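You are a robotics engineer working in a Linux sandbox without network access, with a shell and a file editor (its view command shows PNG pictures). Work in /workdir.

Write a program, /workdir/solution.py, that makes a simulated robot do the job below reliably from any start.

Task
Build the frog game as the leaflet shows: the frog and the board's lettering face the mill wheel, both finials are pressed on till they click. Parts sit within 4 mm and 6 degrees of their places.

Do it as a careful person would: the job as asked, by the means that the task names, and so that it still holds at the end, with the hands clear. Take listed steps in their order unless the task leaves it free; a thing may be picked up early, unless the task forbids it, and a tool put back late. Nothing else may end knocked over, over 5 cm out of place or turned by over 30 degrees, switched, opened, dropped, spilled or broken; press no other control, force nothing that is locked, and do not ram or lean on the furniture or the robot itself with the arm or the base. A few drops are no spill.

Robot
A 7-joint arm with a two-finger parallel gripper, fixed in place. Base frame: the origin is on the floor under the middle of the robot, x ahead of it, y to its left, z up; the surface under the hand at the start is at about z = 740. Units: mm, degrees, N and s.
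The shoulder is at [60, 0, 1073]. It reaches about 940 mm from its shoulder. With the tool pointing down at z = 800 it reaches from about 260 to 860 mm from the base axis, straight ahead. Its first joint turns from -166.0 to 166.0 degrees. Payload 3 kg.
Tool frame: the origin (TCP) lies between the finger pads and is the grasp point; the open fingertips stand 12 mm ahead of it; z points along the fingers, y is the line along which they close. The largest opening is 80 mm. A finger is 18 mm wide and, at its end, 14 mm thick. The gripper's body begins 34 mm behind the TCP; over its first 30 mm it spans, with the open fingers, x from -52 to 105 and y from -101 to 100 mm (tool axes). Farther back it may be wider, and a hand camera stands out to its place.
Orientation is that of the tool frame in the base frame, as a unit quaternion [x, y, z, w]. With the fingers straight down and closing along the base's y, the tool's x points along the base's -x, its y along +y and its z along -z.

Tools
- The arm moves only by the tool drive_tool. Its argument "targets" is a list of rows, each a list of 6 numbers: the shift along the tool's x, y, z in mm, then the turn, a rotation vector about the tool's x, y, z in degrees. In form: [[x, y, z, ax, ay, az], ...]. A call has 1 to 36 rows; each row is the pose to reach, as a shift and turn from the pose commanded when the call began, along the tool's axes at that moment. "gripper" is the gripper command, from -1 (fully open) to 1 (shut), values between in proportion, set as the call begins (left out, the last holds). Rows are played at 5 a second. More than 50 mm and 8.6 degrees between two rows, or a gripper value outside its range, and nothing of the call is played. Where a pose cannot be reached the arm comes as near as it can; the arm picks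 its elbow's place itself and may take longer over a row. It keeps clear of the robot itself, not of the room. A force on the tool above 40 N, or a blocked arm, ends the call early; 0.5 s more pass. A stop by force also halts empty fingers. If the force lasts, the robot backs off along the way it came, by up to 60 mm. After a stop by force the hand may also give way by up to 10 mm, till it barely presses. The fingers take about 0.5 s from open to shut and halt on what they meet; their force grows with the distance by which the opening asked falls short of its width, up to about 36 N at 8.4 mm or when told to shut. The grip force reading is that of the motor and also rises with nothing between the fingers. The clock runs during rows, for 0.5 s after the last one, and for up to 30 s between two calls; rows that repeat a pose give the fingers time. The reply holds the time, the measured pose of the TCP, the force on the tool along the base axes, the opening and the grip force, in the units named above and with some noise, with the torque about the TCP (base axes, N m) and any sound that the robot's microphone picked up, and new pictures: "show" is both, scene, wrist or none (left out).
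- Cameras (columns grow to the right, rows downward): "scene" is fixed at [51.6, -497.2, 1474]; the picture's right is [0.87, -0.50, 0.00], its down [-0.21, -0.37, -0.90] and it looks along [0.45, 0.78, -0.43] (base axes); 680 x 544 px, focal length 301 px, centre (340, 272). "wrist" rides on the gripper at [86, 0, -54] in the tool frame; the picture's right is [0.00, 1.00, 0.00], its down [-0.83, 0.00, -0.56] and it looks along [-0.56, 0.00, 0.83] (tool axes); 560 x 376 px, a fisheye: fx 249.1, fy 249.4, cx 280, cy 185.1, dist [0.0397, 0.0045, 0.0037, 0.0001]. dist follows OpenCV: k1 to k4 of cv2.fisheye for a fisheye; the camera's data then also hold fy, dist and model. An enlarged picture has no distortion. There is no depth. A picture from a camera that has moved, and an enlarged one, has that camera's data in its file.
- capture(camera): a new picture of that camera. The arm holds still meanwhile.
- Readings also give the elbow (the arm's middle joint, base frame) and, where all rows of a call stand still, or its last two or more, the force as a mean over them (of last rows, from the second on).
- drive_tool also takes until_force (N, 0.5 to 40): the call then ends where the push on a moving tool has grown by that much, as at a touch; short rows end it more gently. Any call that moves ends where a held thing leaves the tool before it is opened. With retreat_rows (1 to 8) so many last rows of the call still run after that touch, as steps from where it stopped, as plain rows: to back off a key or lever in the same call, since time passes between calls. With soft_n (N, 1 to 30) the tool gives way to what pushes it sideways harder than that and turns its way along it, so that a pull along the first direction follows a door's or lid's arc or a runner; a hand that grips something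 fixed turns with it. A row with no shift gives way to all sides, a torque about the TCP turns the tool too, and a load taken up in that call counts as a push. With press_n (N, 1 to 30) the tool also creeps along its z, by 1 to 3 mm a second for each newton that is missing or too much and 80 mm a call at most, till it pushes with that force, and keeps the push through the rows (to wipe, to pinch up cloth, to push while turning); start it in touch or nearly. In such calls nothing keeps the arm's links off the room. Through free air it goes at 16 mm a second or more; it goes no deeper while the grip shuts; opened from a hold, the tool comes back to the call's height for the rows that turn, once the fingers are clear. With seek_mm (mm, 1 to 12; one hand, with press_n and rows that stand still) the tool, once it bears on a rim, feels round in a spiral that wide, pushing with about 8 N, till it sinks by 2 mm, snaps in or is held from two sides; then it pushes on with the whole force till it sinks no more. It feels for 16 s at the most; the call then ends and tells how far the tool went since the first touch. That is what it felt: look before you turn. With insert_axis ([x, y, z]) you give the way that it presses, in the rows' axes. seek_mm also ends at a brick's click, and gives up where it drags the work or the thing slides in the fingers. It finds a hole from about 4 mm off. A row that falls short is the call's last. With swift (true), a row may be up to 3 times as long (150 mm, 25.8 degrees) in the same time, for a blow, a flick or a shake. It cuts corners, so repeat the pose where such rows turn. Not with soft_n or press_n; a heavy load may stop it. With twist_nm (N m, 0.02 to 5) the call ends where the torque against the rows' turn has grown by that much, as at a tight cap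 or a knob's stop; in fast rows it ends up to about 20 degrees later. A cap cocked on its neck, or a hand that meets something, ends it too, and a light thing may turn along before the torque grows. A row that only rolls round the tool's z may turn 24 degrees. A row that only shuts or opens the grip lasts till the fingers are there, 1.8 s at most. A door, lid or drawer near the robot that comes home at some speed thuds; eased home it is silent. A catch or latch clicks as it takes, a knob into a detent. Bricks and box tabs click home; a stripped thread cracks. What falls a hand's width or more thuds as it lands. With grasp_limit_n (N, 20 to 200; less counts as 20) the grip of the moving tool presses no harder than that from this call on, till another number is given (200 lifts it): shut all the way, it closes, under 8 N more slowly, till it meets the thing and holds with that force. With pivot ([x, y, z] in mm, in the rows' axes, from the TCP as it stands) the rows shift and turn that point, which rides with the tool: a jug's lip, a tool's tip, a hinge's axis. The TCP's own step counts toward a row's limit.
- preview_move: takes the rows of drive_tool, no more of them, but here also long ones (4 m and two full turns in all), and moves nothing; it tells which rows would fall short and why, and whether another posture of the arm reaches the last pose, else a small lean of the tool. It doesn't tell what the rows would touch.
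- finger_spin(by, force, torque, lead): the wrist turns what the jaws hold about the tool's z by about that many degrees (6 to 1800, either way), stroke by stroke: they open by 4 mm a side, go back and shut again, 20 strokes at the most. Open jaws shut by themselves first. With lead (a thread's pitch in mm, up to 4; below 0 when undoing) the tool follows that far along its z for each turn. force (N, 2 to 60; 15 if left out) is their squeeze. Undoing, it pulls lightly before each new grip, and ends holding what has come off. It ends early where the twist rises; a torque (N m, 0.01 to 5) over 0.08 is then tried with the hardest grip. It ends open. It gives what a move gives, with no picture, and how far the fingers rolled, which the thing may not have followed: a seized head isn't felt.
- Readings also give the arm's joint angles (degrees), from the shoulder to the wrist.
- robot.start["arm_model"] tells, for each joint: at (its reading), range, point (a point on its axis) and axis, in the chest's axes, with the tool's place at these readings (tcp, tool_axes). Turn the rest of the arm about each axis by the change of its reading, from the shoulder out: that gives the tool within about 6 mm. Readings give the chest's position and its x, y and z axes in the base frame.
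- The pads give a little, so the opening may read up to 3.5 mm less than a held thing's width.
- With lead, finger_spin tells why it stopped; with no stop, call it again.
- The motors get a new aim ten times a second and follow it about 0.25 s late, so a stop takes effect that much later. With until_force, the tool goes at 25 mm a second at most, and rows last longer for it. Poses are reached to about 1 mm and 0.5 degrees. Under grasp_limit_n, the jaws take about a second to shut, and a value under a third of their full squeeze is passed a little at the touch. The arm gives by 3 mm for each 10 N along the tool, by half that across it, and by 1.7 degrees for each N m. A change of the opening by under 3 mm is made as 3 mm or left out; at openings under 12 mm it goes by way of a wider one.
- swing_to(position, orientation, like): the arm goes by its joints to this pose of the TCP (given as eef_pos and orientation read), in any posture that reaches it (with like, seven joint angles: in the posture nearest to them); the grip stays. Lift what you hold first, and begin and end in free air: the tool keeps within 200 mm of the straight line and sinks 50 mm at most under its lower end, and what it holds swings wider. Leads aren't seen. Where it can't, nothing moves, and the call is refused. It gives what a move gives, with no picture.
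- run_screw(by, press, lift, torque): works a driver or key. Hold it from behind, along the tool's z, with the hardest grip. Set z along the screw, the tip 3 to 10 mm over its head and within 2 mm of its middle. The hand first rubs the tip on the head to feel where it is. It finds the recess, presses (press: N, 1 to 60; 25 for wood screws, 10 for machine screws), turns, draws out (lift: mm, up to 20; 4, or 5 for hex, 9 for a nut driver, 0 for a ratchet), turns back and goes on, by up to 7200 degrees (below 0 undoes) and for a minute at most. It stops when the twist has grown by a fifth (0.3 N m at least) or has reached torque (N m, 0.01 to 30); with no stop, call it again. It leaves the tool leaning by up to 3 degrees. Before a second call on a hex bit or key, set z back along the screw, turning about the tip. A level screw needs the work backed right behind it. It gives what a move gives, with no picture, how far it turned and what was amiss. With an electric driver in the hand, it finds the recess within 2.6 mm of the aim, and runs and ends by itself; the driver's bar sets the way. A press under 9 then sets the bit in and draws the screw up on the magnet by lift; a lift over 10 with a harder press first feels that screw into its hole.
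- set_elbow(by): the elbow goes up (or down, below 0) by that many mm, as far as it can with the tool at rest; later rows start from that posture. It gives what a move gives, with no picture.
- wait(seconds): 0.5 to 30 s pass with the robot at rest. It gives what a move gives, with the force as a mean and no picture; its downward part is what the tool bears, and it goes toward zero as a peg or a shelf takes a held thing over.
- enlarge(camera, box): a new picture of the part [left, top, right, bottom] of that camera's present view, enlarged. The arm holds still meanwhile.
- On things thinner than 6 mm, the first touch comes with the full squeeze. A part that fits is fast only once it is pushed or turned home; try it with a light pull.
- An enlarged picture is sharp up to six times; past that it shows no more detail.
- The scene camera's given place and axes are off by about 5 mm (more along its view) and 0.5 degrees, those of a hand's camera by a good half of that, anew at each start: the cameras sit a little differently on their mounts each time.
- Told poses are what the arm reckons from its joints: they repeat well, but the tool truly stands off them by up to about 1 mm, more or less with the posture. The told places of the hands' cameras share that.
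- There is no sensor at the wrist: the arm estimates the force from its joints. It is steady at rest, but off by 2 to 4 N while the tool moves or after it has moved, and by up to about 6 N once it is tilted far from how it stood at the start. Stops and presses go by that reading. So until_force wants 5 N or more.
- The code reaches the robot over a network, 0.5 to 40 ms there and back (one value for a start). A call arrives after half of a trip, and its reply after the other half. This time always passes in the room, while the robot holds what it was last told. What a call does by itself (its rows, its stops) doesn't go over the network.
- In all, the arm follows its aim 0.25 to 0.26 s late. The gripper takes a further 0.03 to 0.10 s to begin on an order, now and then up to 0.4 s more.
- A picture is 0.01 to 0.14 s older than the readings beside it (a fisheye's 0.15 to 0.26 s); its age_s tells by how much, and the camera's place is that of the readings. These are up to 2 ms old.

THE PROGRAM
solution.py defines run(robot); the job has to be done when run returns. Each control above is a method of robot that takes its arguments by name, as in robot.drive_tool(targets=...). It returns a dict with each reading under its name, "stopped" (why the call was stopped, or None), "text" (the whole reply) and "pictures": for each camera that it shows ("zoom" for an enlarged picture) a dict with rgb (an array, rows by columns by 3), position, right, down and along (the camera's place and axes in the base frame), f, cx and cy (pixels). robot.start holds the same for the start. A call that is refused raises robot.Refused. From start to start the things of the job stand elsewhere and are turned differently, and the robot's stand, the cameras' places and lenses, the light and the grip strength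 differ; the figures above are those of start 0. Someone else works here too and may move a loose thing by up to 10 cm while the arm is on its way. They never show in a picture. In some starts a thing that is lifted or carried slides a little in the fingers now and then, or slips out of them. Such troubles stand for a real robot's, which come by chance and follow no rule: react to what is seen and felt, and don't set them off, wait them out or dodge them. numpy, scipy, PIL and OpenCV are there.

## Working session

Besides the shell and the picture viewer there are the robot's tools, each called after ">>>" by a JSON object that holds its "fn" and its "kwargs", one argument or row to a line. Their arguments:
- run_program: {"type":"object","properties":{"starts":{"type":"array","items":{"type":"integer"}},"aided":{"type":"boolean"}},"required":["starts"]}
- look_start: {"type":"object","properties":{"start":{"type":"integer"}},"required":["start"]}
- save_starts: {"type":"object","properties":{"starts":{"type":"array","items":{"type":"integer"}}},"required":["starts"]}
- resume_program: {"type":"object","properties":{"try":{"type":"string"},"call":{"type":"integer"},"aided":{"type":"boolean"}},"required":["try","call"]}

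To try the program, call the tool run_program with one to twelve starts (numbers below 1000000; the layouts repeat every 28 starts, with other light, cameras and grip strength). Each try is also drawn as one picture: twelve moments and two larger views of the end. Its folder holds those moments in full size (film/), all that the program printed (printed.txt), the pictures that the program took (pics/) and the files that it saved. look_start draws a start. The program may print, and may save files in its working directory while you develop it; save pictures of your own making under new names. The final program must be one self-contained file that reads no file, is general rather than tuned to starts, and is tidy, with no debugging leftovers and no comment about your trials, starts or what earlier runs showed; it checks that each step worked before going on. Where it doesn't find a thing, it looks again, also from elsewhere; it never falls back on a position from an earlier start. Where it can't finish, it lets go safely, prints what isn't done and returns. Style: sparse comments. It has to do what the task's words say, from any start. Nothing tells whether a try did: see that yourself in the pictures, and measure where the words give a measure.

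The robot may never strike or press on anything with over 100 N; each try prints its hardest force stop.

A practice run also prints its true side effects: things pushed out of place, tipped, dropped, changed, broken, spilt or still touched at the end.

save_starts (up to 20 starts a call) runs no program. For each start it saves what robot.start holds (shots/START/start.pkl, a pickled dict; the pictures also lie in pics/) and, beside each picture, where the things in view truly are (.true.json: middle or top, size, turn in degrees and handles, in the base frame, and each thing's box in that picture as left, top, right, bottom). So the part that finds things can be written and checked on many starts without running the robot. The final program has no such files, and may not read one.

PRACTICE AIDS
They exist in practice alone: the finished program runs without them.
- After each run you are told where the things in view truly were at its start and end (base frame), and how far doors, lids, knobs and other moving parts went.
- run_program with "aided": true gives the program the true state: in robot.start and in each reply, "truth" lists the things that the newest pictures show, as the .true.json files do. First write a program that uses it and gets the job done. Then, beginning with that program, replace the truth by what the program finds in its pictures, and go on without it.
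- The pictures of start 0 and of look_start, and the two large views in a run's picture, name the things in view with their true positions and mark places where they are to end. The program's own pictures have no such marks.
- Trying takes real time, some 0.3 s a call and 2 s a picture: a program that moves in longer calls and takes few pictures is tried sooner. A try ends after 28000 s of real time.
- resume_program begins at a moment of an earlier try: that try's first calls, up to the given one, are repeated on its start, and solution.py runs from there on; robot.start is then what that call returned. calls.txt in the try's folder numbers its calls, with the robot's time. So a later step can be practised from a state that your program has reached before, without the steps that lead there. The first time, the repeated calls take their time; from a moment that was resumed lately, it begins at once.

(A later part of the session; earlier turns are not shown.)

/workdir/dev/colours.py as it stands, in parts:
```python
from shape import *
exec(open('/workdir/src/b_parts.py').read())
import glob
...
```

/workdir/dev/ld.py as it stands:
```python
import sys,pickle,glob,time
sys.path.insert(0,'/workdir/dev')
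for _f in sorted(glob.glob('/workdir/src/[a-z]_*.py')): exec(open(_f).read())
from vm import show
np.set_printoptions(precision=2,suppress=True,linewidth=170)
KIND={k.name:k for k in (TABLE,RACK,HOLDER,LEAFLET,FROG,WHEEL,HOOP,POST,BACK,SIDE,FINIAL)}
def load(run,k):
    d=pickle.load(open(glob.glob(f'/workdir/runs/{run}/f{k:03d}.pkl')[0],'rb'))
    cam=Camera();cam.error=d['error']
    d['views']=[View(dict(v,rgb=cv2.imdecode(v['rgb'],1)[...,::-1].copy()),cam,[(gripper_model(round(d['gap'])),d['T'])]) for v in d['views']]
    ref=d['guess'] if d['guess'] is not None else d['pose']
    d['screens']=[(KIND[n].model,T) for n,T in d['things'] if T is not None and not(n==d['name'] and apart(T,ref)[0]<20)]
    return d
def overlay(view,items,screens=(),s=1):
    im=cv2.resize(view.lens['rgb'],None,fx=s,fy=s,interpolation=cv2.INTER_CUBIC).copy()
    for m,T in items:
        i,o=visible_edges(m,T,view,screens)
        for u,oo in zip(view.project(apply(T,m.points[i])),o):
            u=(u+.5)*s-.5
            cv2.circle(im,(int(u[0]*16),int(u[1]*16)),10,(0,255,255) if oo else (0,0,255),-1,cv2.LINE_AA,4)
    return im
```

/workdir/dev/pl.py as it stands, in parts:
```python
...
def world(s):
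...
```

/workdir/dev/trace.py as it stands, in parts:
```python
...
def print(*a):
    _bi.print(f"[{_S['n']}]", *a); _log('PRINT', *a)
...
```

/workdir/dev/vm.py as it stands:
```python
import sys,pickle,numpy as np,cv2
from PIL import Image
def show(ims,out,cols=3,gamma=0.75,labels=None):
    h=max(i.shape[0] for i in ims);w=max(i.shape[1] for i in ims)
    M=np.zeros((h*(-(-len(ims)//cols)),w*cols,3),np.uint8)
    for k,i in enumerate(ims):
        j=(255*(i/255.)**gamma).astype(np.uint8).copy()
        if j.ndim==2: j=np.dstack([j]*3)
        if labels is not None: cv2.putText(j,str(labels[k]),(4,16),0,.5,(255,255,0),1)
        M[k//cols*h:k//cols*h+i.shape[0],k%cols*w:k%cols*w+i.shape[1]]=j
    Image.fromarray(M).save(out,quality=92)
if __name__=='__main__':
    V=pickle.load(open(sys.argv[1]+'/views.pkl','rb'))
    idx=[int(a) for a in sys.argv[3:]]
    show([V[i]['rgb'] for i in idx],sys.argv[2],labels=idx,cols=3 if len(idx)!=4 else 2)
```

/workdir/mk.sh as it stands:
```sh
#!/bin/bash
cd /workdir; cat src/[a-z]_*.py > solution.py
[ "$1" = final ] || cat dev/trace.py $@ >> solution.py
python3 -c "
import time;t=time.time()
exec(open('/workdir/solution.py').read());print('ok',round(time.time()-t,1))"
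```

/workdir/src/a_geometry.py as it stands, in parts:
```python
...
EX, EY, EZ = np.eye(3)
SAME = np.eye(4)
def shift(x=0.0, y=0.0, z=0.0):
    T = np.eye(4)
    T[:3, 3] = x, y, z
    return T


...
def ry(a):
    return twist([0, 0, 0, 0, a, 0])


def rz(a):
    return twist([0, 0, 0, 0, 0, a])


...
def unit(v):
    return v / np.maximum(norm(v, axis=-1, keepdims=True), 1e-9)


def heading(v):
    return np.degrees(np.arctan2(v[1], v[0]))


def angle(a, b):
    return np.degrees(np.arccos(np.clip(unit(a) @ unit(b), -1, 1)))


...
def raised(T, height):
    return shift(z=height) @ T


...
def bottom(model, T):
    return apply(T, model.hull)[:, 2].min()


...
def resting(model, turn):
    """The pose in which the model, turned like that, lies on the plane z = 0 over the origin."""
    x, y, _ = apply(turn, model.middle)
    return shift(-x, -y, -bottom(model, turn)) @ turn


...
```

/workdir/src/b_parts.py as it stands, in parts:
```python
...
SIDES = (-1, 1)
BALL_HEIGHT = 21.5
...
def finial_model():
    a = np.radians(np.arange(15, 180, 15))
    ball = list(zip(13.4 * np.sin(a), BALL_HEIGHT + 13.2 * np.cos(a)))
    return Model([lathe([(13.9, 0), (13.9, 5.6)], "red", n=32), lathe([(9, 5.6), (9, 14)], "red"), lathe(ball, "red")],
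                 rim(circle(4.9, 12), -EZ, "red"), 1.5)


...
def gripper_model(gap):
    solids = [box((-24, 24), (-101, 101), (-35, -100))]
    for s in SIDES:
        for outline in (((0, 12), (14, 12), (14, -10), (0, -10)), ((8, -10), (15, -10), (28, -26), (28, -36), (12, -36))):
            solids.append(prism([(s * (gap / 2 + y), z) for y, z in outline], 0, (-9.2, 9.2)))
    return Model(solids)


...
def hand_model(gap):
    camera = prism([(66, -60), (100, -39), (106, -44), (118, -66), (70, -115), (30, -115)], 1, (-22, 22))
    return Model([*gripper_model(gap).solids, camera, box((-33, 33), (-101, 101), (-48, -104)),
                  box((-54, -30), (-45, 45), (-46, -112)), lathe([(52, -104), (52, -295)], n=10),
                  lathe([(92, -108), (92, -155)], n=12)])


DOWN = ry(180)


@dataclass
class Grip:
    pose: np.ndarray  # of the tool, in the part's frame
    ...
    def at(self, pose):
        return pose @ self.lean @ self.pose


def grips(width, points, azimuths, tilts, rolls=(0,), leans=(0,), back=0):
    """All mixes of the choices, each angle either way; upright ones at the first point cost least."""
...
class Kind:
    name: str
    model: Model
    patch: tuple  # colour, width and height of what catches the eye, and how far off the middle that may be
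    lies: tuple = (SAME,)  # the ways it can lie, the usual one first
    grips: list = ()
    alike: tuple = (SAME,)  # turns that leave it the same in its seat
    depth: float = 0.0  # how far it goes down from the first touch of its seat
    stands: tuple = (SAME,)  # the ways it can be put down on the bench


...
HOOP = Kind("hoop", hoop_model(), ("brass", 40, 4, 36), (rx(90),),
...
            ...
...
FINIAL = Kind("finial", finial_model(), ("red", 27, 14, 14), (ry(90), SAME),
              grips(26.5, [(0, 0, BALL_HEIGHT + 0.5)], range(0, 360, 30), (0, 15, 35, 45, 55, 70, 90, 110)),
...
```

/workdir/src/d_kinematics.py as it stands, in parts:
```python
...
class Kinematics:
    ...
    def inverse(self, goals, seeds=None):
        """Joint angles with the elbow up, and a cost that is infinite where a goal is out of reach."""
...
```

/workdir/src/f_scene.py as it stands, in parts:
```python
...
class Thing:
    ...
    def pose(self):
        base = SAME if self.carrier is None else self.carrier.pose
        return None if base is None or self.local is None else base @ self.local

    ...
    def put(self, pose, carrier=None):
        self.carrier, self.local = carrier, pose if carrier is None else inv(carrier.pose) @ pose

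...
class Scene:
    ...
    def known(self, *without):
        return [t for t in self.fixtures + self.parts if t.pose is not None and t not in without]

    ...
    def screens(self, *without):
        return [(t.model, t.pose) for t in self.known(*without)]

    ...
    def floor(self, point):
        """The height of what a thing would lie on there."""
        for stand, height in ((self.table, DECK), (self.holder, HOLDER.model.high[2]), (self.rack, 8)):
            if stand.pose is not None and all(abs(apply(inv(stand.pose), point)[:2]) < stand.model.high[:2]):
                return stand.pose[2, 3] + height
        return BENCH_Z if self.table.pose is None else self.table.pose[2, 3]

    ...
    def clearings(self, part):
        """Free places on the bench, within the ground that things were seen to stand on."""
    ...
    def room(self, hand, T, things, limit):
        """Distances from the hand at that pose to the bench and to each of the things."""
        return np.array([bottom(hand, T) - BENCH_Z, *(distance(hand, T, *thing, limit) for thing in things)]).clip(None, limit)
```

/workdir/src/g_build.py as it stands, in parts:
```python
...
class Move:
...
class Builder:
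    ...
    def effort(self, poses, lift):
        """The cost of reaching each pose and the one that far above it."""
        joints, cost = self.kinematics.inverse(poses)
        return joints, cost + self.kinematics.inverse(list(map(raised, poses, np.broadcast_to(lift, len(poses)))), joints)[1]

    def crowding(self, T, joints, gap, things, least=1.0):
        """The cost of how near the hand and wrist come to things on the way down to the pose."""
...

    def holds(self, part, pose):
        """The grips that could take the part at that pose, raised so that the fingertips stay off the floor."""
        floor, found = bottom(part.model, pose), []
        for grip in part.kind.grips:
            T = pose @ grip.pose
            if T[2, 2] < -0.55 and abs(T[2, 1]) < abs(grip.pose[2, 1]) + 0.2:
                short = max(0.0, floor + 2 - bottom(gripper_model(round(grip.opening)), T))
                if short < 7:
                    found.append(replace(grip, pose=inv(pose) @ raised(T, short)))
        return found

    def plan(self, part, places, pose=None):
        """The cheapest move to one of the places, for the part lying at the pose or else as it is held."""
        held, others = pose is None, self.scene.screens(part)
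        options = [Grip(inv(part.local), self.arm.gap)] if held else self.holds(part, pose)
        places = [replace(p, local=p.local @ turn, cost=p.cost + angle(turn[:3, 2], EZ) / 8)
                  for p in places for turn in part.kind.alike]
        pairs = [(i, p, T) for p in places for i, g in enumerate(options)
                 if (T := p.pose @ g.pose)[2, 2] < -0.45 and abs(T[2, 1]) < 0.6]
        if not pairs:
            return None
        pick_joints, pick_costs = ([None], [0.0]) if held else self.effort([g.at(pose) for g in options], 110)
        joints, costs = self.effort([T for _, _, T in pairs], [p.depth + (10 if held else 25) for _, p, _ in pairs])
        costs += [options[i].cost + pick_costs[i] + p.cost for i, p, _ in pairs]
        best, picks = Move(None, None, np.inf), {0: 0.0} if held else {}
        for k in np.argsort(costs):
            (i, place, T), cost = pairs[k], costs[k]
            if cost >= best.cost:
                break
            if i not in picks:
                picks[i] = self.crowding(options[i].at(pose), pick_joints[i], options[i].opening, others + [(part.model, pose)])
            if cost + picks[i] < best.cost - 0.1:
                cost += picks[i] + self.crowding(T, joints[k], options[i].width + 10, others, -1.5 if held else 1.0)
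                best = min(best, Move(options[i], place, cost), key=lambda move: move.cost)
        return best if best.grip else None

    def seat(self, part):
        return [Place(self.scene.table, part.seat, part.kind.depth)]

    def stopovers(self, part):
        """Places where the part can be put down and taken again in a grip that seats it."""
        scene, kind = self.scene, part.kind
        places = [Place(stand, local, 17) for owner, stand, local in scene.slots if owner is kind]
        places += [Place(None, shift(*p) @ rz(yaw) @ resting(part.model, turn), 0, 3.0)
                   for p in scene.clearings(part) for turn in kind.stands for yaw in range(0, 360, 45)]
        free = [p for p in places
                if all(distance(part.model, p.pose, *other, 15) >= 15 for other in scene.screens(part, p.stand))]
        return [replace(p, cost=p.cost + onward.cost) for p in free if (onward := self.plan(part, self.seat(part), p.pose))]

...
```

View /workdir/v/a.jpg

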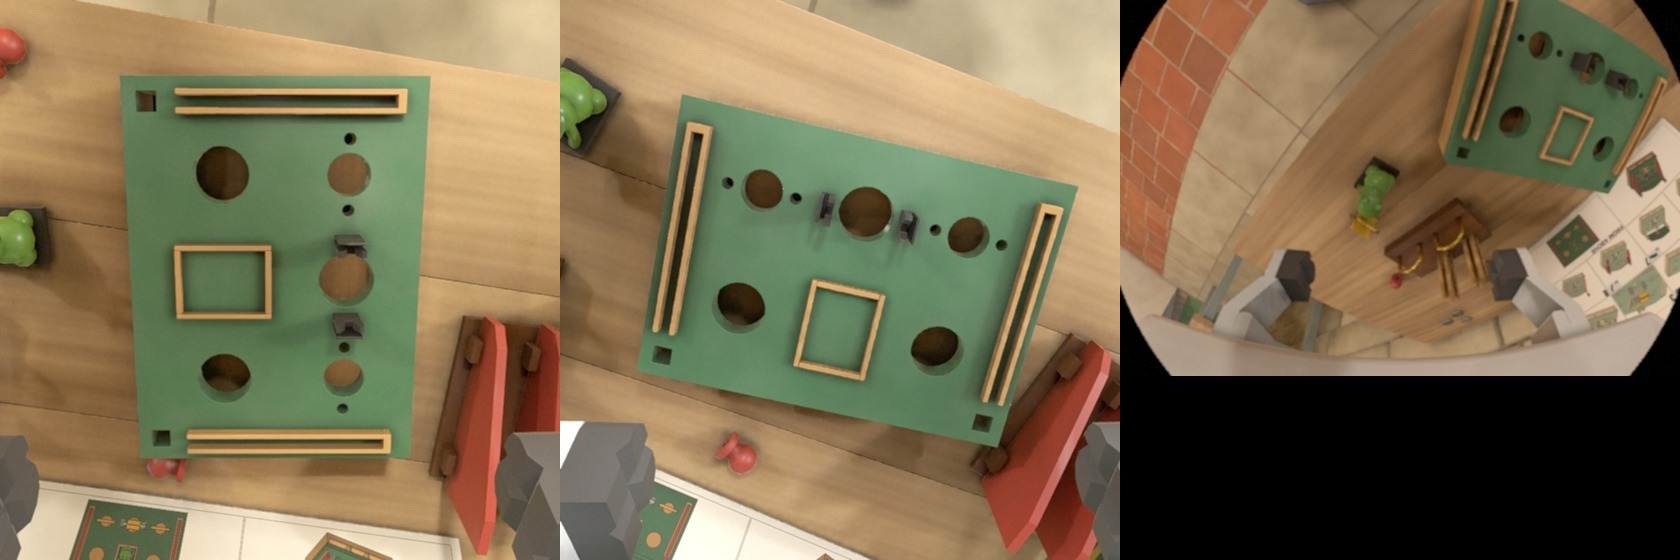

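```bash
cd /workdir && python3 - <<'E'
s=open('src/b_parts.py').read()
s=s.replace("    stands: tuple = (SAME,)  #","    stands: tuple = EIGHT_WAYS  #").replace("DOWN = ry(180)\n","DOWN = ry(180)\nEIGHT_WAYS = tuple(rz(a) for a in range(0, 360, 45))\n")
a=s.index('FINIAL = Kind')
s=s[:a]+'''FINIAL = Kind("finial", finial_model(), ("red", 27, 14, 14), (ry(90), SAME), finial_grips(),
              [rz(a) for a in range(0, 360, 15)], 11, (SAME, *(T @ ry(90) for T in EIGHT_WAYS)))


'''
s=s.replace('''@dataclass
class Kind''','''def finial_grips():
    """Across the ball; one that lies in a tight spot can also be taken askew or end to end."""
    askew = grips(26.5, [(BALL_HEIGHT + 1.5, 0, 0)], (-15, 15, 165, 195), (0, 15, 30, 45, 55), (0, 10))
    askew += grips(36.5, [(15, 0, 0)], [s * a for s in SIDES for a in range(30, 151, 15)], (0, 15, 30, 45, 55), (0, 10))
    return (grips(26.5, [(0, 0, BALL_HEIGHT + 0.5)], range(0, 360, 30), (0, 15, 35, 45, 55, 70, 90, 110, 125))
            + [replace(g, pose=ry(-90) @ g.pose, cost=g.cost + g.width / 10) for g in askew])


@dataclass
class Kind''')
open('src/b_parts.py','w').write(s)
s=open('src/g_build.py').read()
a=s.index('    def holds');b=s.index('    def seat(')
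s=s[:a]+'''    def holds(self, part, pose):
        """The grips that can take the part at that pose, cheap ones first, with the fingertips off the floor."""
        things, found = self.scene.screens(part) + [(part.model, pose)], []
        for grip in part.kind.grips:
            T = pose @ grip.pose
            if T[2, 2] < -0.55 and abs(T[2, 1]) < (0.5 if part.kind is HOOP else 0.3):
                short = max(0.0, bottom(part.model, pose) + 2 - bottom(gripper_model(round(grip.opening)), T))
                if short < 8:
                    found.append(replace(grip, pose=inv(pose) @ raised(T, short)))
        joints, costs = self.effort([g.at(pose) for g in found], 110)
        costs += [g.cost for g in found]
        for k in np.argsort(costs)[:np.isfinite(costs).sum()]:
            cost = costs[k] + self.crowding(found[k].at(pose), joints[k], found[k].opening, things)
            if np.isfinite(cost):
                yield replace(found[k], cost=cost)

    def plan(self, part, places, pose=None):
        """A cheap move to one of the places, for the part lying at the pose or else as it is held."""
        held, others = pose is None, self.scene.screens(part)
        options = iter([Grip(inv(part.local), self.arm.gap)]) if held else self.holds(part, pose)
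        places = [replace(p, local=p.local @ turn, cost=p.cost + angle(turn[:3, 2], EZ) / 30)
                  for p in places for turn in part.kind.alike]
        best = Move(None, None, np.inf)
        while places and not best.grip and (batch := list(itertools.islice(options, 12))):
            pairs = [(g, p, T) for p in places for g in batch if (T := p.pose @ g.pose)[2, 2] < -0.45 and abs(T[2, 1]) < 0.6]
            joints, costs = self.effort([T for _, _, T in pairs], [p.depth + (10 if held else 25) for _, p, _ in pairs])
            costs += [g.cost + p.cost for g, p, _ in pairs]
            for k in np.argsort(costs)[:300]:
                grip, place, T = pairs[k]
                if costs[k] < best.cost - 0.1:
                    cost = costs[k] + self.crowding(T, joints[k], grip.width + 10, others, -1.5 if held else 1.0)
                    best = min(best, Move(grip, place, cost), key=lambda move: move.cost)
        return best if best.grip else None

'''+s[b:]
s=s.replace('''        joints, cost = self.kinematics.inverse(poses)
''','''        if not poses:
            return [], np.zeros(0)
        joints, cost = self.kinematics.inverse(poses)
''')
s=s.replace('''shift(*p) @ rz(yaw) @ resting(part.model, turn), 0, 3.0)
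                   for p in scene.clearings(part) for turn in kind.stands for yaw in range(0, 360, 45)]''','''shift(*p) @ resting(part.model, turn), 0, 3.0)
                   for p in scene.clearings(part) for turn in kind.stands]''')
open('src/g_build.py','w').write(s)
E
cd dev; time python3 pl.py 0 2 10 13 26; cd ..; ./mk.sh
```

```text
 0: fr 1:0 mi 1:0 ho 2:28 ho 1:20 co 0:0 co 1:10 ba 1:8 si 0:0 si 0:8 fi [via 23 None 18s]NONE fi [via 27 None 10s]11:0
 2: fr 1:0 mi 1:0 ho 2:28 ho 1:20 co 0:0 co 0:0 ba 1:24 si 2:16 si 1:8 fi 3:45 fi [via 27 None 10s]NONE
10: fr 1:0 mi 1:0 ho 2:28 ho 1:20 co 0:0 co 0:0 ba 0:0 si 0:0 si 0:0 fi [via 21 None 21s]12:18 fi [via 21 None 20s]NONE
13: fr 2:0 mi 1:0 ho 2:28 ho 1:20 co 1:20 co 0:0 ba [via 12 None 2s]5:24 si 0:0 si 1:16 fi 7:30 fi 5:45
26: fr 1:0 mi 1:12 ho 2:28 ho 1:20 co 1:10 co 1:10 ba 0:0 si 3:24 si 1:0 fi [via 14 None 44s]14:0 fi 3:35
[0] ok 0.6
real	2m24.302s
user	2m24.351s
sys	0m0.112s
```

```bash
cd /workdir/dev && cat > t.py <<'E'
from pl import *
def why(s,k,built,n=5):
    b=world(s);sc=b.scene
    for p in sc.parts[:built]: p.put(sc.table.pose@p.seat,sc.table)
    p=sc.parts[k];pose=p.pose
    print(s,built,p.name,'r',norm(p.pose[:2,3]-[60,0]).round(),'axis vs radial',(heading(pose[:3,2])-heading(p.pose[:2,3]-[60,0])).round(),'radial in table',(heading(p.pose[:2,3]-[60,0])-heading(sc.table.pose[:3,0])).round())
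    names=['bench']+[t.name[:6] for t in sc.known(p)]+['self'];L=[];G=[]
    for g in p.kind.grips:
        T=pose@g.pose
        if T[2,2]<-.55 and abs(T[2,1])<.3:
            sh=max(0,742-bottom(gripper_model(round(g.opening)),T));G.append((g,raised(T,sh),sh))
    u=unit((pose[:3,3]-b.kinematics.shoulder)*[1,1,0]);d=np.arange(-20,61,5)
    C=b.kinematics.inverse([shift(*-k*u)@T for g,T,_ in G for k in d])[1].reshape(len(G),-1)
    for (g,T,sh),c in zip(G,C):
        c=d[np.isfinite(c)][0] if np.isfinite(c).any() else 99
        o=f'w{g.width} up{sh:.0f} z{g.pose[:3,2]} x{g.pose[:3,0]}'
        r=np.min([sc.room(hand_model(round(g.opening)),raised(T,h),sc.screens(p)+[(p.model,p.pose)],12) for h in(0,15,40,90,160)],axis=0)
        o+=f' | {c} '+' '.join(f'{n}:{v:.0f}' for n,v in zip(names,r) if v<2)
        L.append((max(-r.min(),c),o))
    for w,o in sorted(L)[:n]: print('  ',o)
for s,k in((0,9),(2,10),(10,10)): why(s,k,0,4);why(s,k,9,3)
E
python3 t.py
```

```text
0 0 finial r 809.0 axis vs radial -78.0 radial in table 174.0
   w36.5 up7 z[ 0.98  0.12 -0.12] x[ 0.   -0.71 -0.71] | 0 game t:-10
   w36.5 up7 z[ 0.98  0.15 -0.09] x[0.   0.5  0.87] | -5 game t:-10
   w36.5 up7 z[ 0.98  0.12 -0.12] x[0.   0.71 0.71] | 0 game t:-10
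   w36.5 up7 z[ 0.98  0.09 -0.15] x[ 0.   -0.87 -0.5 ] | 10 game t:-10
0 9 finial r 809.0 axis vs radial -78.0 radial in table 174.0
   w26.5 up7 z[ 0.7   0.35 -0.63] x[-0.71  0.18 -0.68] | 5 game t:-14 corner:-6 back b:-4 self:-0
   w26.5 up6 z[ 0.56  0.38 -0.73] x[-0.82  0.15 -0.55] | 15 bench:-3 game t:-11 corner:-2 back b:-4 self:0
   w26.5 up8 z[ 0.85  0.3  -0.43] x[ 0.5  -0.22  0.84] | -5 game t:-18 corner:-19 back b:-12 side b:-6 self:0
2 0 finial r 773.0 axis vs radial 53.0 radial in table 94.0
   w36.5 up0 z[ 1.  0. -0.] x[ 0.   -0.71  0.71] | -10 
   w36.5 up0 z[ 1.  0. -0.] x[ 0.   -0.87  0.5 ] | -10 
   w36.5 up0 z[ 1.  0. -0.] x[ 0.   -0.97  0.26] | -10 
   w36.5 up0 z[ 1.  0. -0.] x[ 0. -1. -0.] | -10 
2 9 finial r 773.0 axis vs radial 53.0 radial in table 94.0
   w36.5 up0 z[ 1.  0. -0.] x[ 0.   -0.71  0.71] | -10 
   w36.5 up0 z[ 1.  0. -0.] x[ 0.   -0.87  0.5 ] | -10 
   w36.5 up0 z[ 1.  0. -0.] x[ 0.   -0.97  0.26] | -10 
10 0 finial r 879.0 axis vs radial 62.0 radial in table 132.0
   w36.5 up6 z[ 0.56 -0.81 -0.17] x[-0.82 -0.57 -0.  ] | 15 bench:-2 corner:-14
   w36.5 up2 z[ 0.57 -0.79 -0.21] x[-0.82 -0.55 -0.15] | 20 bench:-1 post h:-5 corner:-14
   w36.5 up8 z[ 0.7  -0.7  -0.17] x[-0.71 -0.71 -0.  ] | 20 corner:-11
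   w36.5 up3 z[ 0.87 -0.48  0.13] x[ 0.5   0.84 -0.22] | 15 bench:1 post h:-16 corner:-23 corner:-6
10 9 finial r 879.0 axis vs radial 62.0 radial in table 132.0
   w36.5 up3 z[ 0.71 -0.61  0.35] x[-0.71 -0.61  0.35] | 0 
   w36.5 up8 z[ 0.7  -0.62  0.37] x[-0.71 -0.5   0.5 ] | 0 
   w36.5 up8 z[ 0.7  -0.63  0.35] x[-0.71 -0.68  0.18] | 0 
```

>>> {"fn": "run_program", "kwargs": {
  "starts": [1,7],
  "aided": true
}}

```text
start 1: the program ran to its end; ended at 444 s after 362 calls; force stops 0; side effects: none; picture: runs/010_start1/film.png
truly, at the start (base frame, mm): game table middle [343.0, 513.0, 791.0], turned -128.0 degrees; corner post middle [590.0, 433.0, 808.0], turned -36.0 degrees; hoop middle [566.0, 383.0, 779.0], turned -36.0 degrees; corner post middle [638.0, 397.0, 808.0], turned -36.0 degrees; hoop middle [638.0, 329.0, 779.0], turned -36.0 degrees; back board middle [113.0, 746.0, 807.0], turned 56.0 degrees; side board middle [156.0, 717.0, 794.0], turned -34.0 degrees; side board middle [199.0, 688.0, 794.0], turned -34.0 degrees; frog middle [481.0, 317.0, 777.0], turned 13.0 degrees; mill wheel middle [522.0, 153.0, 754.0], turned -160.0 degrees; finial middle [523.0, 253.0, 754.0], turned -115.0 degrees; finial middle [755.0, 222.0, 754.0], turned -68.0 degrees
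truly, at the end (base frame, mm): game table middle [343.0, 513.0, 791.0], turned -128.0 degrees; corner post middle [497.0, 560.0, 853.0], turned -127.0 degrees; hoop middle [370.0, 592.0, 814.0], turned -126.0 degrees; corner post middle [334.0, 352.0, 853.0], turned -128.0 degrees; hoop middle [251.0, 483.0, 823.0], turned -128.0 degrees; back board middle [416.0, 457.0, 869.0], turned -128.0 degrees; side board middle [194.0, 720.0, 764.0], turned -122.0 degrees; side board middle [424.0, 617.0, 856.0], turned -128.0 degrees; frog middle [374.0, 489.0, 847.0], turned -128.0 degrees; mill wheel middle [300.0, 546.0, 833.0], turned 52.0 degrees; finial middle [523.0, 253.0, 754.0], turned -115.0 degrees; finial middle [755.0, 222.0, 754.0], turned -68.0 degrees; board rack middle [156.0, 717.0, 753.0], turned -34.0 degrees
[156] hoop: it doesn't go into its place
[358] side board: it slipped out of the fingers
[362] side board no move
[362] end 444s real 419s cpu 28s

start 7: the program ran to its end; ended at 595 s after 464 calls; force stops 0; side effects: none; picture: runs/010_start7/film.png
truly, at the start (base frame, mm): game table middle [354.0, 464.0, 791.0], turned -54.0 degrees; corner post middle [514.0, 292.0, 808.0], turned -38.0 degrees; hoop middle [488.0, 243.0, 779.0], turned -38.0 degrees; corner post middle [561.0, 256.0, 808.0], turned -38.0 degrees; hoop middle [559.0, 188.0, 779.0], turned -38.0 degrees; back board middle [85.0, 666.0, 807.0], turned 78.0 degrees; side board middle [136.0, 655.0, 794.0], turned -12.0 degrees; side board middle [187.0, 644.0, 794.0], turned -12.0 degrees; frog middle [260.0, 290.0, 777.0], turned 81.0 degrees; mill wheel middle [761.0, 185.0, 754.0], turned 131.0 degrees; finial middle [587.0, 69.0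, 754.0], turned -77.0 degrees; finial middle [490.0, 120.0, 754.0], turned 129.0 degrees; post holder middle [542.0, 239.0, 751.0], turned -38.0 degrees
truly, at the end (base frame, mm): game table middle [354.0, 464.0, 791.0], turned -54.0 degrees; corner post middle [351.0, 625.0, 853.0], turned -54.0 degrees; hoop middle [263.0, 496.0, 823.0], turned 126.0 degrees; corner post middle [507.0, 412.0, 853.0], turned 36.0 degrees; hoop middle [358.0, 368.0, 823.0], turned -54.0 degrees; back board middle [429.0, 518.0, 869.0], turned -54.0 degrees; side board middle [433.0, 358.0, 856.0], turned -54.0 degrees; side board middle [276.0, 571.0, 856.0], turned -54.0 degrees; frog middle [386.0, 487.0, 847.0], turned -54.0 degrees; mill wheel middle [311.0, 431.0, 833.0], turned -53.0 degrees; finial middle [351.0, 625.0, 923.0], turned -25.0 degrees; finial middle [507.0, 412.0, 923.0], turned -53.0 degrees; post holder middle [542.0, 239.0, 751.0], turned -38.0 degrees; leaflet middle [562.0, 663.0, 873.0], turned -56.0 degrees
[464] end 595s real 538s cpu 55s
```

```bash
cd /workdir && ls && wc -l src/*.py dev/trace.py && cat mk.sh lg.sh fv.sh && ls runs | tail
```

```text
dev
fv.sh
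lg.sh
log.txt
mk.sh
mont.py
pics
runs
shots
solution.py
src
start0
v
  201 src/a_geometry.py
  187 src/b_parts.py
  266 src/c_vision.py
   65 src/d_kinematics.py
   77 src/e_arm.py
  140 src/f_scene.py
  277 src/g_build.py
   83 dev/trace.py
 1296 total
#!/bin/bash
cd /workdir; cat src/[a-z]_*.py > solution.py
[ "$1" = final ] || cat dev/trace.py $@ >> solution.py
python3 -c "
import time;t=time.time()
exec(open('/workdir/solution.py').read());print('ok',round(time.time()-t,1))"
#!/bin/bash
# brief log
grep -v "^  ok\|wait 0\|^PLAN" $1/log.txt | grep "^[A-Z]\|FIT\|settled\|stopped\|until_force': [1-8]\|sound\|REFUSED\|->" | sed 's/the force on the tool changed.*pose now lies/../; s/array//g; s/  */ /g; s/ goal \[.*\] q/ q/' | cut -c1-${2:-170}
#!/bin/bash
d=$1; shift; fs=""; for i in "$@"; do fs="$fs $d/f$(printf %03d $i).jpg"; done
python3 - $fs <<'P'
import sys,cv2
sys.path.insert(0,'/workdir/dev')
from vm import show
f=sys.argv[1:]
show([cv2.imread(x)[...,::-1] for x in f],'/workdir/v/a.jpg',min(3,len(f)) if len(f)!=4 else 2,labels=[x[-7:-4] for x in f])
P
008_start2
008_start21
008_start25
008_start26
008_start3
008_start4
008_start5
009_start26
010_start1
010_start7
```

```bash
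cd /workdir && cat src/a_geometry.py src/b_parts.py
```

```text
"""Builds the frog game. Lengths are in mm, angles in degrees, poses are 4x4 matrices."""
import itertools
from dataclasses import dataclass, replace
from functools import lru_cache

import cv2
import numpy as np
from numpy.linalg import inv, norm
from scipy.spatial import ConvexHull, KDTree
from scipy.spatial.transform import Rotation

# ---------------------------------------------------------------- geometry

EX, EY, EZ = np.eye(3)
SAME = np.eye(4)


def shift(x=0.0, y=0.0, z=0.0):
    T = np.eye(4)
    T[:3, 3] = x, y, z
    return T


def twist(v):
    T = shift(*v[:3])
    T[:3, :3] = cv2.Rodrigues(np.radians(np.array(v[3:], float)))[0]
    return T


def untwist(T):
    return np.r_[T[:3, 3], Rotation.from_matrix(T[:3, :3]).as_rotvec(degrees=True)]


def rx(a):
    return twist([0, 0, 0, a, 0, 0])


def ry(a):
    return twist([0, 0, 0, 0, a, 0])


def rz(a):
    return twist([0, 0, 0, 0, 0, a])


def frame(origin, axes):
    T = shift(*origin)
    T[:3, :3] = axes
    return T


def apply(T, points):
    return np.asarray(points, float) @ T[:3, :3].T + T[:3, 3]


def unit(v):
    return v / np.maximum(norm(v, axis=-1, keepdims=True), 1e-9)


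def heading(v):
    return np.degrees(np.arctan2(v[1], v[0]))


def angle(a, b):
    return np.degrees(np.arccos(np.clip(unit(a) @ unit(b), -1, 1)))


def apart(A, B):
    v = untwist(inv(A) @ B)
    return norm(v[:3]), norm(v[3:])


def raised(T, height):
    return shift(z=height) @ T


def circle(radius, n=24):
    a = np.arange(n) * 2 * np.pi / n
    return radius * np.c_[np.cos(a), np.sin(a), np.zeros(n)]


def along(a, b, spacing):
    n = max(1, int(round(norm(b - a) / spacing)))
    return a + np.outer((np.arange(n) + 0.5) / n, b - a)


class Solid:
    """A convex piece. One without a colour only hides and blocks other things."""

    def __init__(self, points, colour=None):
        hull = ConvexHull(np.asarray(points, float))
        self.colour = colour
        self.corners = hull.points[hull.vertices]
        self.planes = hull.equations[np.unique(hull.equations.round(4), axis=0, return_index=True)[1]]
        self.edges = []
        normals = hull.equations[:, :3]
        for i, neighbours in enumerate(hull.neighbors):
            for k, j in enumerate(neighbours):
                if j > i and normals[i] @ normals[j] < 0.99999:
                    a, b = hull.points[np.delete(hull.simplices[i], k)]
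                    self.edges.append((a, b, normals[i], normals[j], normals[i] + normals[j], colour))


def box(xs, ys, zs, colour=None):
    return Solid(list(itertools.product(xs, ys, zs)), colour)


def lathe(profile, colour=None, T=SAME, n=20):
    return Solid(apply(T, np.vstack([circle(r, n) + z * EZ for r, z in profile])), colour)


def prism(outline, axis, limits, colour=None):
    return Solid([np.insert(np.array(p, float), axis, v) for p in outline for v in limits], colour)


def ellipsoid(centre, radii, colour=None, pitch=0.0):
    a = np.radians(np.arange(0, 181, 30))
    T = shift(*centre) @ rx(pitch) @ np.diag([*radii, 1.0])
    return lathe(list(zip(np.sin(a), np.cos(a))), colour, T, 14)


def rim(loop, normal, colour):
    """Edges of a hole or a printed mark in a face of the given colour."""
    loop = np.asarray(loop, float)
    middle = loop.mean(0)
    return [(a, b, normal, normal, middle - (a + b) / 2, colour) for a, b in zip(loop, np.roll(loop, 1, 0))]


class Model:
    """A rigid thing made of convex pieces, with sample points along its edges."""

    def __init__(self, solids, rims=(), spacing=3.0):
        self.solids = solids
        self.corners = np.vstack([s.corners for s in solids])
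        self.low, self.high = self.corners.min(0), self.corners.max(0)
        self.middle = (self.low + self.high) / 2
        self.radius = norm(self.corners - self.middle, axis=1).max()
        self.hull = self.corners[ConvexHull(self.corners).vertices]
        edges = [e for s in solids for e in s.edges]
        wire = np.vstack([self.hull, self.corners, *(along(a, b, 4) for a, b, *_ in edges)])
        self.wire = wire[np.unique(np.floor(wire / 4), axis=0, return_index=True)[1]]
        rows = [(p, unit(b - a), n1, n2, unit(out), colour)
                for a, b, n1, n2, out, colour in edges + list(rims) if colour for p in along(a, b, spacing)]
        if rows:
            self.points, self.tangents, self.left, self.right, self.outward, self.colours = map(np.array, zip(*rows))
            bend = np.sum(self.left * self.right, axis=1)
            self.flat, self.sharp = bend > 0.99999, bend < 0.75

    def hides(self, eye, points):
        """Which of the segments from the eye to the points pass through the thing."""
        rays = points - eye
        t = np.clip(rays @ (self.middle - eye) / np.sum(rays * rays, axis=1), 0, 1)
        near = np.flatnonzero(norm(eye + t[:, None] * rays - self.middle, axis=1) < self.radius)
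        hidden = np.zeros(len(points), bool)
        for solid in self.solids if len(near) else []:
            rate = rays[near] @ solid.planes[:, :3].T + 1e-12
            t = -(solid.planes[:, :3] @ eye + solid.planes[:, 3]) / rate
            enter = np.where(rate < 0, t, 0).max(1)
            hidden[near] |= enter < np.where(rate > 0, t, 1).min(1).clip(None, 1)
        return hidden

    def clearance(self, points, limit):
        """A lower bound on the distance of the points from the thing, up to the limit."""
        points = points[np.all((points > self.low - limit) & (points < self.high + limit), axis=1)]
        for solid in self.solids if len(points) else []:
            limit = min(limit, (points @ solid.planes[:, :3].T + solid.planes[:, 3]).max(1).min())
        return limit


def joined(placed):
    return Model([Solid(apply(T, s.corners), s.colour) for model, T in placed for s in model.solids])


def distance(first, A, second, B, limit):
    """A lower bound on the distance between two placed models, up to the limit."""
    T = inv(A) @ B
    if norm(apply(T, second.middle) - first.middle) > first.radius + second.radius + limit:
        return limit
    return min(first.clearance(apply(T, second.wire), limit), second.clearance(apply(inv(T), first.wire), limit))


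def bottom(model, T):
    return apply(T, model.hull)[:, 2].min()


def top(model, T):
    return apply(T, model.hull)[:, 2].max()


def resting(model, turn):
    """The pose in which the model, turned like that, lies on the plane z = 0 over the origin."""
    x, y, _ = apply(turn, model.middle)
    return shift(-x, -y, -bottom(model, turn)) @ turn


def line(start, end, step):
    v = untwist(inv(start) @ end)
    n = int(max(norm(v[:3]) / step, norm(v[3:]) / 8)) + 1
    return [start @ twist(v * (k + 1) / n) for k in range(n)]


# ---------------------------------------------------------------- the things

BENCH_Z = 740.0
DECK = 70.0
SIDES = (-1, 1)
BALL_HEIGHT = 21.5


def table_model():
    solids = [box((-150, 150), (-110, 110), (50, DECK), "green"), box((-149, 149), (-109, 109), (0, 50))]
    rims = rim(circle(21) + [0, -54, DECK], EZ, "green")
    for s in SIDES:
        solids += [
            box((s * 124, s * 127.7), (-92, 70), (DECK, DECK + 8.7), "wood"),
            box((s * 136.8, s * 140.5), (-92, 70), (DECK, DECK + 8.7), "wood"),
            box((s * 124, s * 140.5), (-92, -86.2), (DECK, DECK + 8.7), "wood"),
            box((s * 24.7, s * 28.65), (3.3, 75.1), (DECK, DECK + 5.7), "wood"),
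            box((-28.65, 28.65), (39.2 + s * 31.75, 39.2 + s * 35.9), (DECK, DECK + 5.7), "wood"),
            box((s * 25, s * 30), (-64, -44), (DECK, DECK + 19), "grey"),
            box((s * 33.7, s * 35.7), (-64, -44), (DECK, DECK + 29.7), "grey"),
        ]
        rims += rim(circle(16) + [s * 80, -54, DECK], EZ, "green") + rim(circle(21) + [s * 80, 40, DECK], EZ, "green")
        rims += rim(apply(shift(s * 132.1, 92.1, DECK) @ rz(45), circle(10.25, 4)), EZ, "green")
        for t in SIDES:
            prong = [(-54 + t * y, DECK + z) for y, z in ((3.4, 0), (10, 0), (10, 32), (7, 32), (3.4, 26))]
            solids.append(prism(prong, 0, (s * 25, s * 30), "grey"))
            rims += rim(circle(4.5, 16) + [s * 80 + t * 26, -54, DECK], EZ, "green")
    return Model(solids, rims, 4)


def frog_model():
    plate = [(s * (24 - inset), t * (31 - inset), z) for s in SIDES for t in SIDES
             for inset, z in ((2, 0), (0, 2), (0, 12))]
    solids = [
        Solid(plate, "grey"),
        ellipsoid((0, 8, 27.4), (20, 20, 17.7), "lime"),
        ellipsoid((0, -4, 38), (17, 16, 17), "lime"),
        ellipsoid((0, -14.5, 47.5), (18, 17.5, 5.1), "lime", 7),
        ellipsoid((0, -9.1, 63.4), (18, 17.7, 5.4), "lime", -37),
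        ellipsoid((0, -8.8, 53), (13.2, 14.7, 5), "red"),
    ]
    for s in SIDES:
        leg = np.vstack([circle(4.5, 10) + [s * 15.1, -24.6, 12], circle(4.5, 10) + [s * 17.1, -12, 32]])
        solids += [ellipsoid((s * 10.1, -0.8, 67.8), (5.6, 5.6, 5.6), "lime"),
                   ellipsoid((s * 14, 15, 19.7), (10, 10.3, 10.4), "lime"), Solid(leg, "lime")]
    return Model(solids, spacing=2.5)


def wheel_model():
    paddle = box((-19, 19), (-18.9, 18.9), (-1.4, 1.4)).corners
    return Model([*(Solid(apply(rx(s * 45), paddle), "yellow") for s in SIDES),
                  lathe([(2.9, -32.3), (2.9, 32.3)], "steel", ry(90))], spacing=2)


def hoop_model():
    rings = [apply(shift(z=36) @ ry(-a) @ shift(26.7), circle(3.9, 14)) for a in range(0, 181, 30)]
    legs = [lathe([(2.5, 0), (3.9, 1.5), (3.9, 36)], "brass", shift(s * 26), 14) for s in SIDES]
    return Model(legs + [Solid(np.vstack(pair), "brass") for pair in zip(rings, rings[1:])], spacing=2)


def post_model():
    tenon = [(s * w, t * w, z) for s in SIDES for t in SIDES for w, z in ((5, 0), (7, 2), (7, 19))]
    solids = [Solid(tenon, "wood"), box((-6, 6), (-6, 6), (19, 114), "wood"),
              lathe([(4, 114), (4, 123), (3, 125)], "wood", n=16)]
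    for s, t in itertools.product(SIDES, SIDES):
        solids.append(Solid([(s * x, t * y, z) for inner, z in ((4.4, 19), (4.4, 110), (5.8, 114))
                             for x in (inner, 11) for y in (inner, 11)], "wood"))
    return Model(solids, spacing=2)


def back_board_model():
    half = [(121, 0), (125.2, 5), (125.2, 90.5), (40, 114.5), (0, 118)]
    stripe = [(-95, -4, 40), (95, -4, 40), (95, -4, 48), (-95, -4, 48)]
    return Model([prism([(s * x, z) for s in SIDES for x, z in half], 1, (-4, 4), "green")], rim(stripe, -EY, "green"), 2)


def side_board_model():
    outline = [(82.5, 0), (85.5, 3), (85.5, 92), (55, 92), (-70, 44), (-85.5, 30), (-85.5, 3), (-82.5, 0)]
    return Model([prism(outline, 0, (-4, 4), "red")], spacing=2)


def finial_model():
    a = np.radians(np.arange(15, 180, 15))
    ball = list(zip(13.4 * np.sin(a), BALL_HEIGHT + 13.2 * np.cos(a)))
    return Model([lathe([(13.9, 0), (13.9, 5.6)], "red", n=32), lathe([(9, 5.6), (9, 14)], "red"), lathe(ball, "red")],
                 rim(circle(4.9, 12), -EZ, "red"), 1.5)


def holder_model():
    return Model([box((-90, 90), (-55, 55), (0, 21.6), "brown")], spacing=4)


def rack_model():
    blocks = [box((x + s * 5, x + s * 13), (y - 10, y + 10), (8, 26)) for x in (-52, 0, 52) for s in SIDES for y in (-55, 55)]
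    return Model([box((-70, 70), (-80, 80), (0, 8), "brown"), *blocks], spacing=4)


def leaflet_model():
    sheet = prism([(-95.5, 4), (60, 266), (61, 265), (-94.5, 3)], 0, (-210.5, 210.5), "paper")
    return Model([sheet, box((-210, 210), (-93, 96), (0, 3))], spacing=8)


@lru_cache(maxsize=None)
def gripper_model(gap):
    solids = [box((-24, 24), (-101, 101), (-35, -100))]
    for s in SIDES:
        for outline in (((0, 12), (14, 12), (14, -10), (0, -10)), ((8, -10), (15, -10), (28, -26), (28, -36), (12, -36))):
            solids.append(prism([(s * (gap / 2 + y), z) for y, z in outline], 0, (-9.2, 9.2)))
    return Model(solids)


@lru_cache(maxsize=None)
def hand_model(gap):
    camera = prism([(66, -60), (100, -39), (106, -44), (118, -66), (70, -115), (30, -115)], 1, (-22, 22))
    return Model([*gripper_model(gap).solids, camera, box((-33, 33), (-101, 101), (-48, -104)),
                  box((-54, -30), (-45, 45), (-46, -112)), lathe([(52, -104), (52, -295)], n=10),
                  lathe([(92, -108), (92, -155)], n=12)])


DOWN = ry(180)
EIGHT_WAYS = tuple(rz(a) for a in range(0, 360, 45))


@dataclass
class Grip:
    pose: np.ndarray  # of the tool, in the part's frame
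    width: float
    cost: float = 0.0
    lean: np.ndarray = None  # how closing the fingers tips the part in its slot
    opening: float = 0.0

    def at(self, pose):
        return pose @ self.lean @ self.pose


def grips(width, points, azimuths, tilts, rolls=(0,), leans=(0,), back=0):
    """All mixes of the choices, each angle either way; upright ones at the first point cost least."""
    found = []
    both = [sorted({s * v for v in values for s in SIDES}) for values in (tilts, rolls, leans)]
    for point, azimuth, tilt, roll, lean in itertools.product(points, azimuths, *both):
        pose = shift(*point) @ rz(azimuth) @ ry(tilt) @ rx(roll) @ shift(z=back) @ DOWN
        cost = norm(np.subtract(point, points[0])) / 100 + (abs(tilt) + abs(roll)) / 60 + abs(lean) / 2
        found.append(Grip(pose, width, cost, rz(azimuth) @ rx(lean) @ rz(-azimuth), width + 14 + 3 * abs(lean) + abs(roll) / 5))
    return found


def finial_grips():
    """Across the ball; one that lies in a tight spot can also be taken askew or end to end."""
    askew = grips(26.5, [(BALL_HEIGHT + 1.5, 0, 0)], (-15, 15, 165, 195), (0, 15, 30, 45, 55), (0, 10))
    askew += grips(36.5, [(15, 0, 0)], [s * a for s in SIDES for a in range(30, 151, 15)], (0, 15, 30, 45, 55), (0, 10))
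    return (grips(26.5, [(0, 0, BALL_HEIGHT + 0.5)], range(0, 360, 30), (0, 15, 35, 45, 55, 70, 90, 110, 125))
            + [replace(g, pose=ry(-90) @ g.pose, cost=g.cost + g.width / 10) for g in askew])


@dataclass
class Kind:
    name: str
    model: Model
    patch: tuple  # colour, width and height of what catches the eye, and how far off the middle that may be
    lies: tuple = (SAME,)  # the ways it can lie, the usual one first
    grips: list = ()
    alike: tuple = (SAME,)  # turns that leave it the same in its seat
    depth: float = 0.0  # how far it goes down from the first touch of its seat
    stands: tuple = EIGHT_WAYS  # the ways it can be put down on the bench


TABLE = Kind("game table", table_model(), ("green", 200, DECK, 50))
RACK = Kind("board rack", rack_model(), ("red", 90, 50, 80))
HOLDER = Kind("post holder", holder_model(), ("brass", 30, 65, 80))
LEAFLET = Kind("leaflet", leaflet_model(), ("paper", 250, 80, 200))
FROG = Kind("frog", frog_model(), ("lime", 45, 40, 24), (SAME,),
            grips(39.5, [(0, 0, 45)], (-90, 90), (0, 10, 20)), depth=6)
WHEEL = Kind("mill wheel", wheel_model(), ("yellow", 30, 18, 14), (SAME,),
             grips(28, [(0, 0, 16.5)], (0, 180), (0, 12, 24), (0, 11)),
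             [rz(a) @ rx(b) for b in (0, -10, 10, -20, 20) for a in (0, 180)], 12)
HOOP = Kind("hoop", hoop_model(), ("brass", 40, 4, 36), (rx(90),),
            grips(7.5, [(0, 0, 62.5)], (0, 180), (0, 10, 20, 30), (0, 14, 28), back=4), (SAME, rz(180)), 20, ())
POST = Kind("corner post", post_model(), ("wood", 40, 11, 60), (ry(90),),
            grips(22, [(0, 0, 97)], range(0, 360, 90), (0, 10, 20, 30, 45)), [rz(a) for a in range(0, 360, 90)], 19, ())
BACK = Kind("back board", back_board_model(), ("green", 110, 8, 70), (rx(90), rx(-90)),
            grips(8, [(0, 0, 103), (-50, 0, 98), (50, 0, 98), (-95, 0, 86), (95, 0, 86)], (0, 180), range(0, 41, 8), leans=(0, 4)), depth=95)
SIDE = Kind("side board", side_board_model(), ("red", 70, 8, 50), (ry(90), ry(-90)),
            grips(8, [(0, 15, 65), (0, 50, 78), (0, -25, 50), (0, -60, 37)], (-90, 90), range(0, 41, 8), leans=(0, 4)), depth=95)
FINIAL = Kind("finial", finial_model(), ("red", 27, 14, 14), (ry(90), SAME), finial_grips(),
              [rz(a) for a in range(0, 360, 15)], 11, (SAME, *(T @ ry(90) for T in EIGHT_WAYS)))
```

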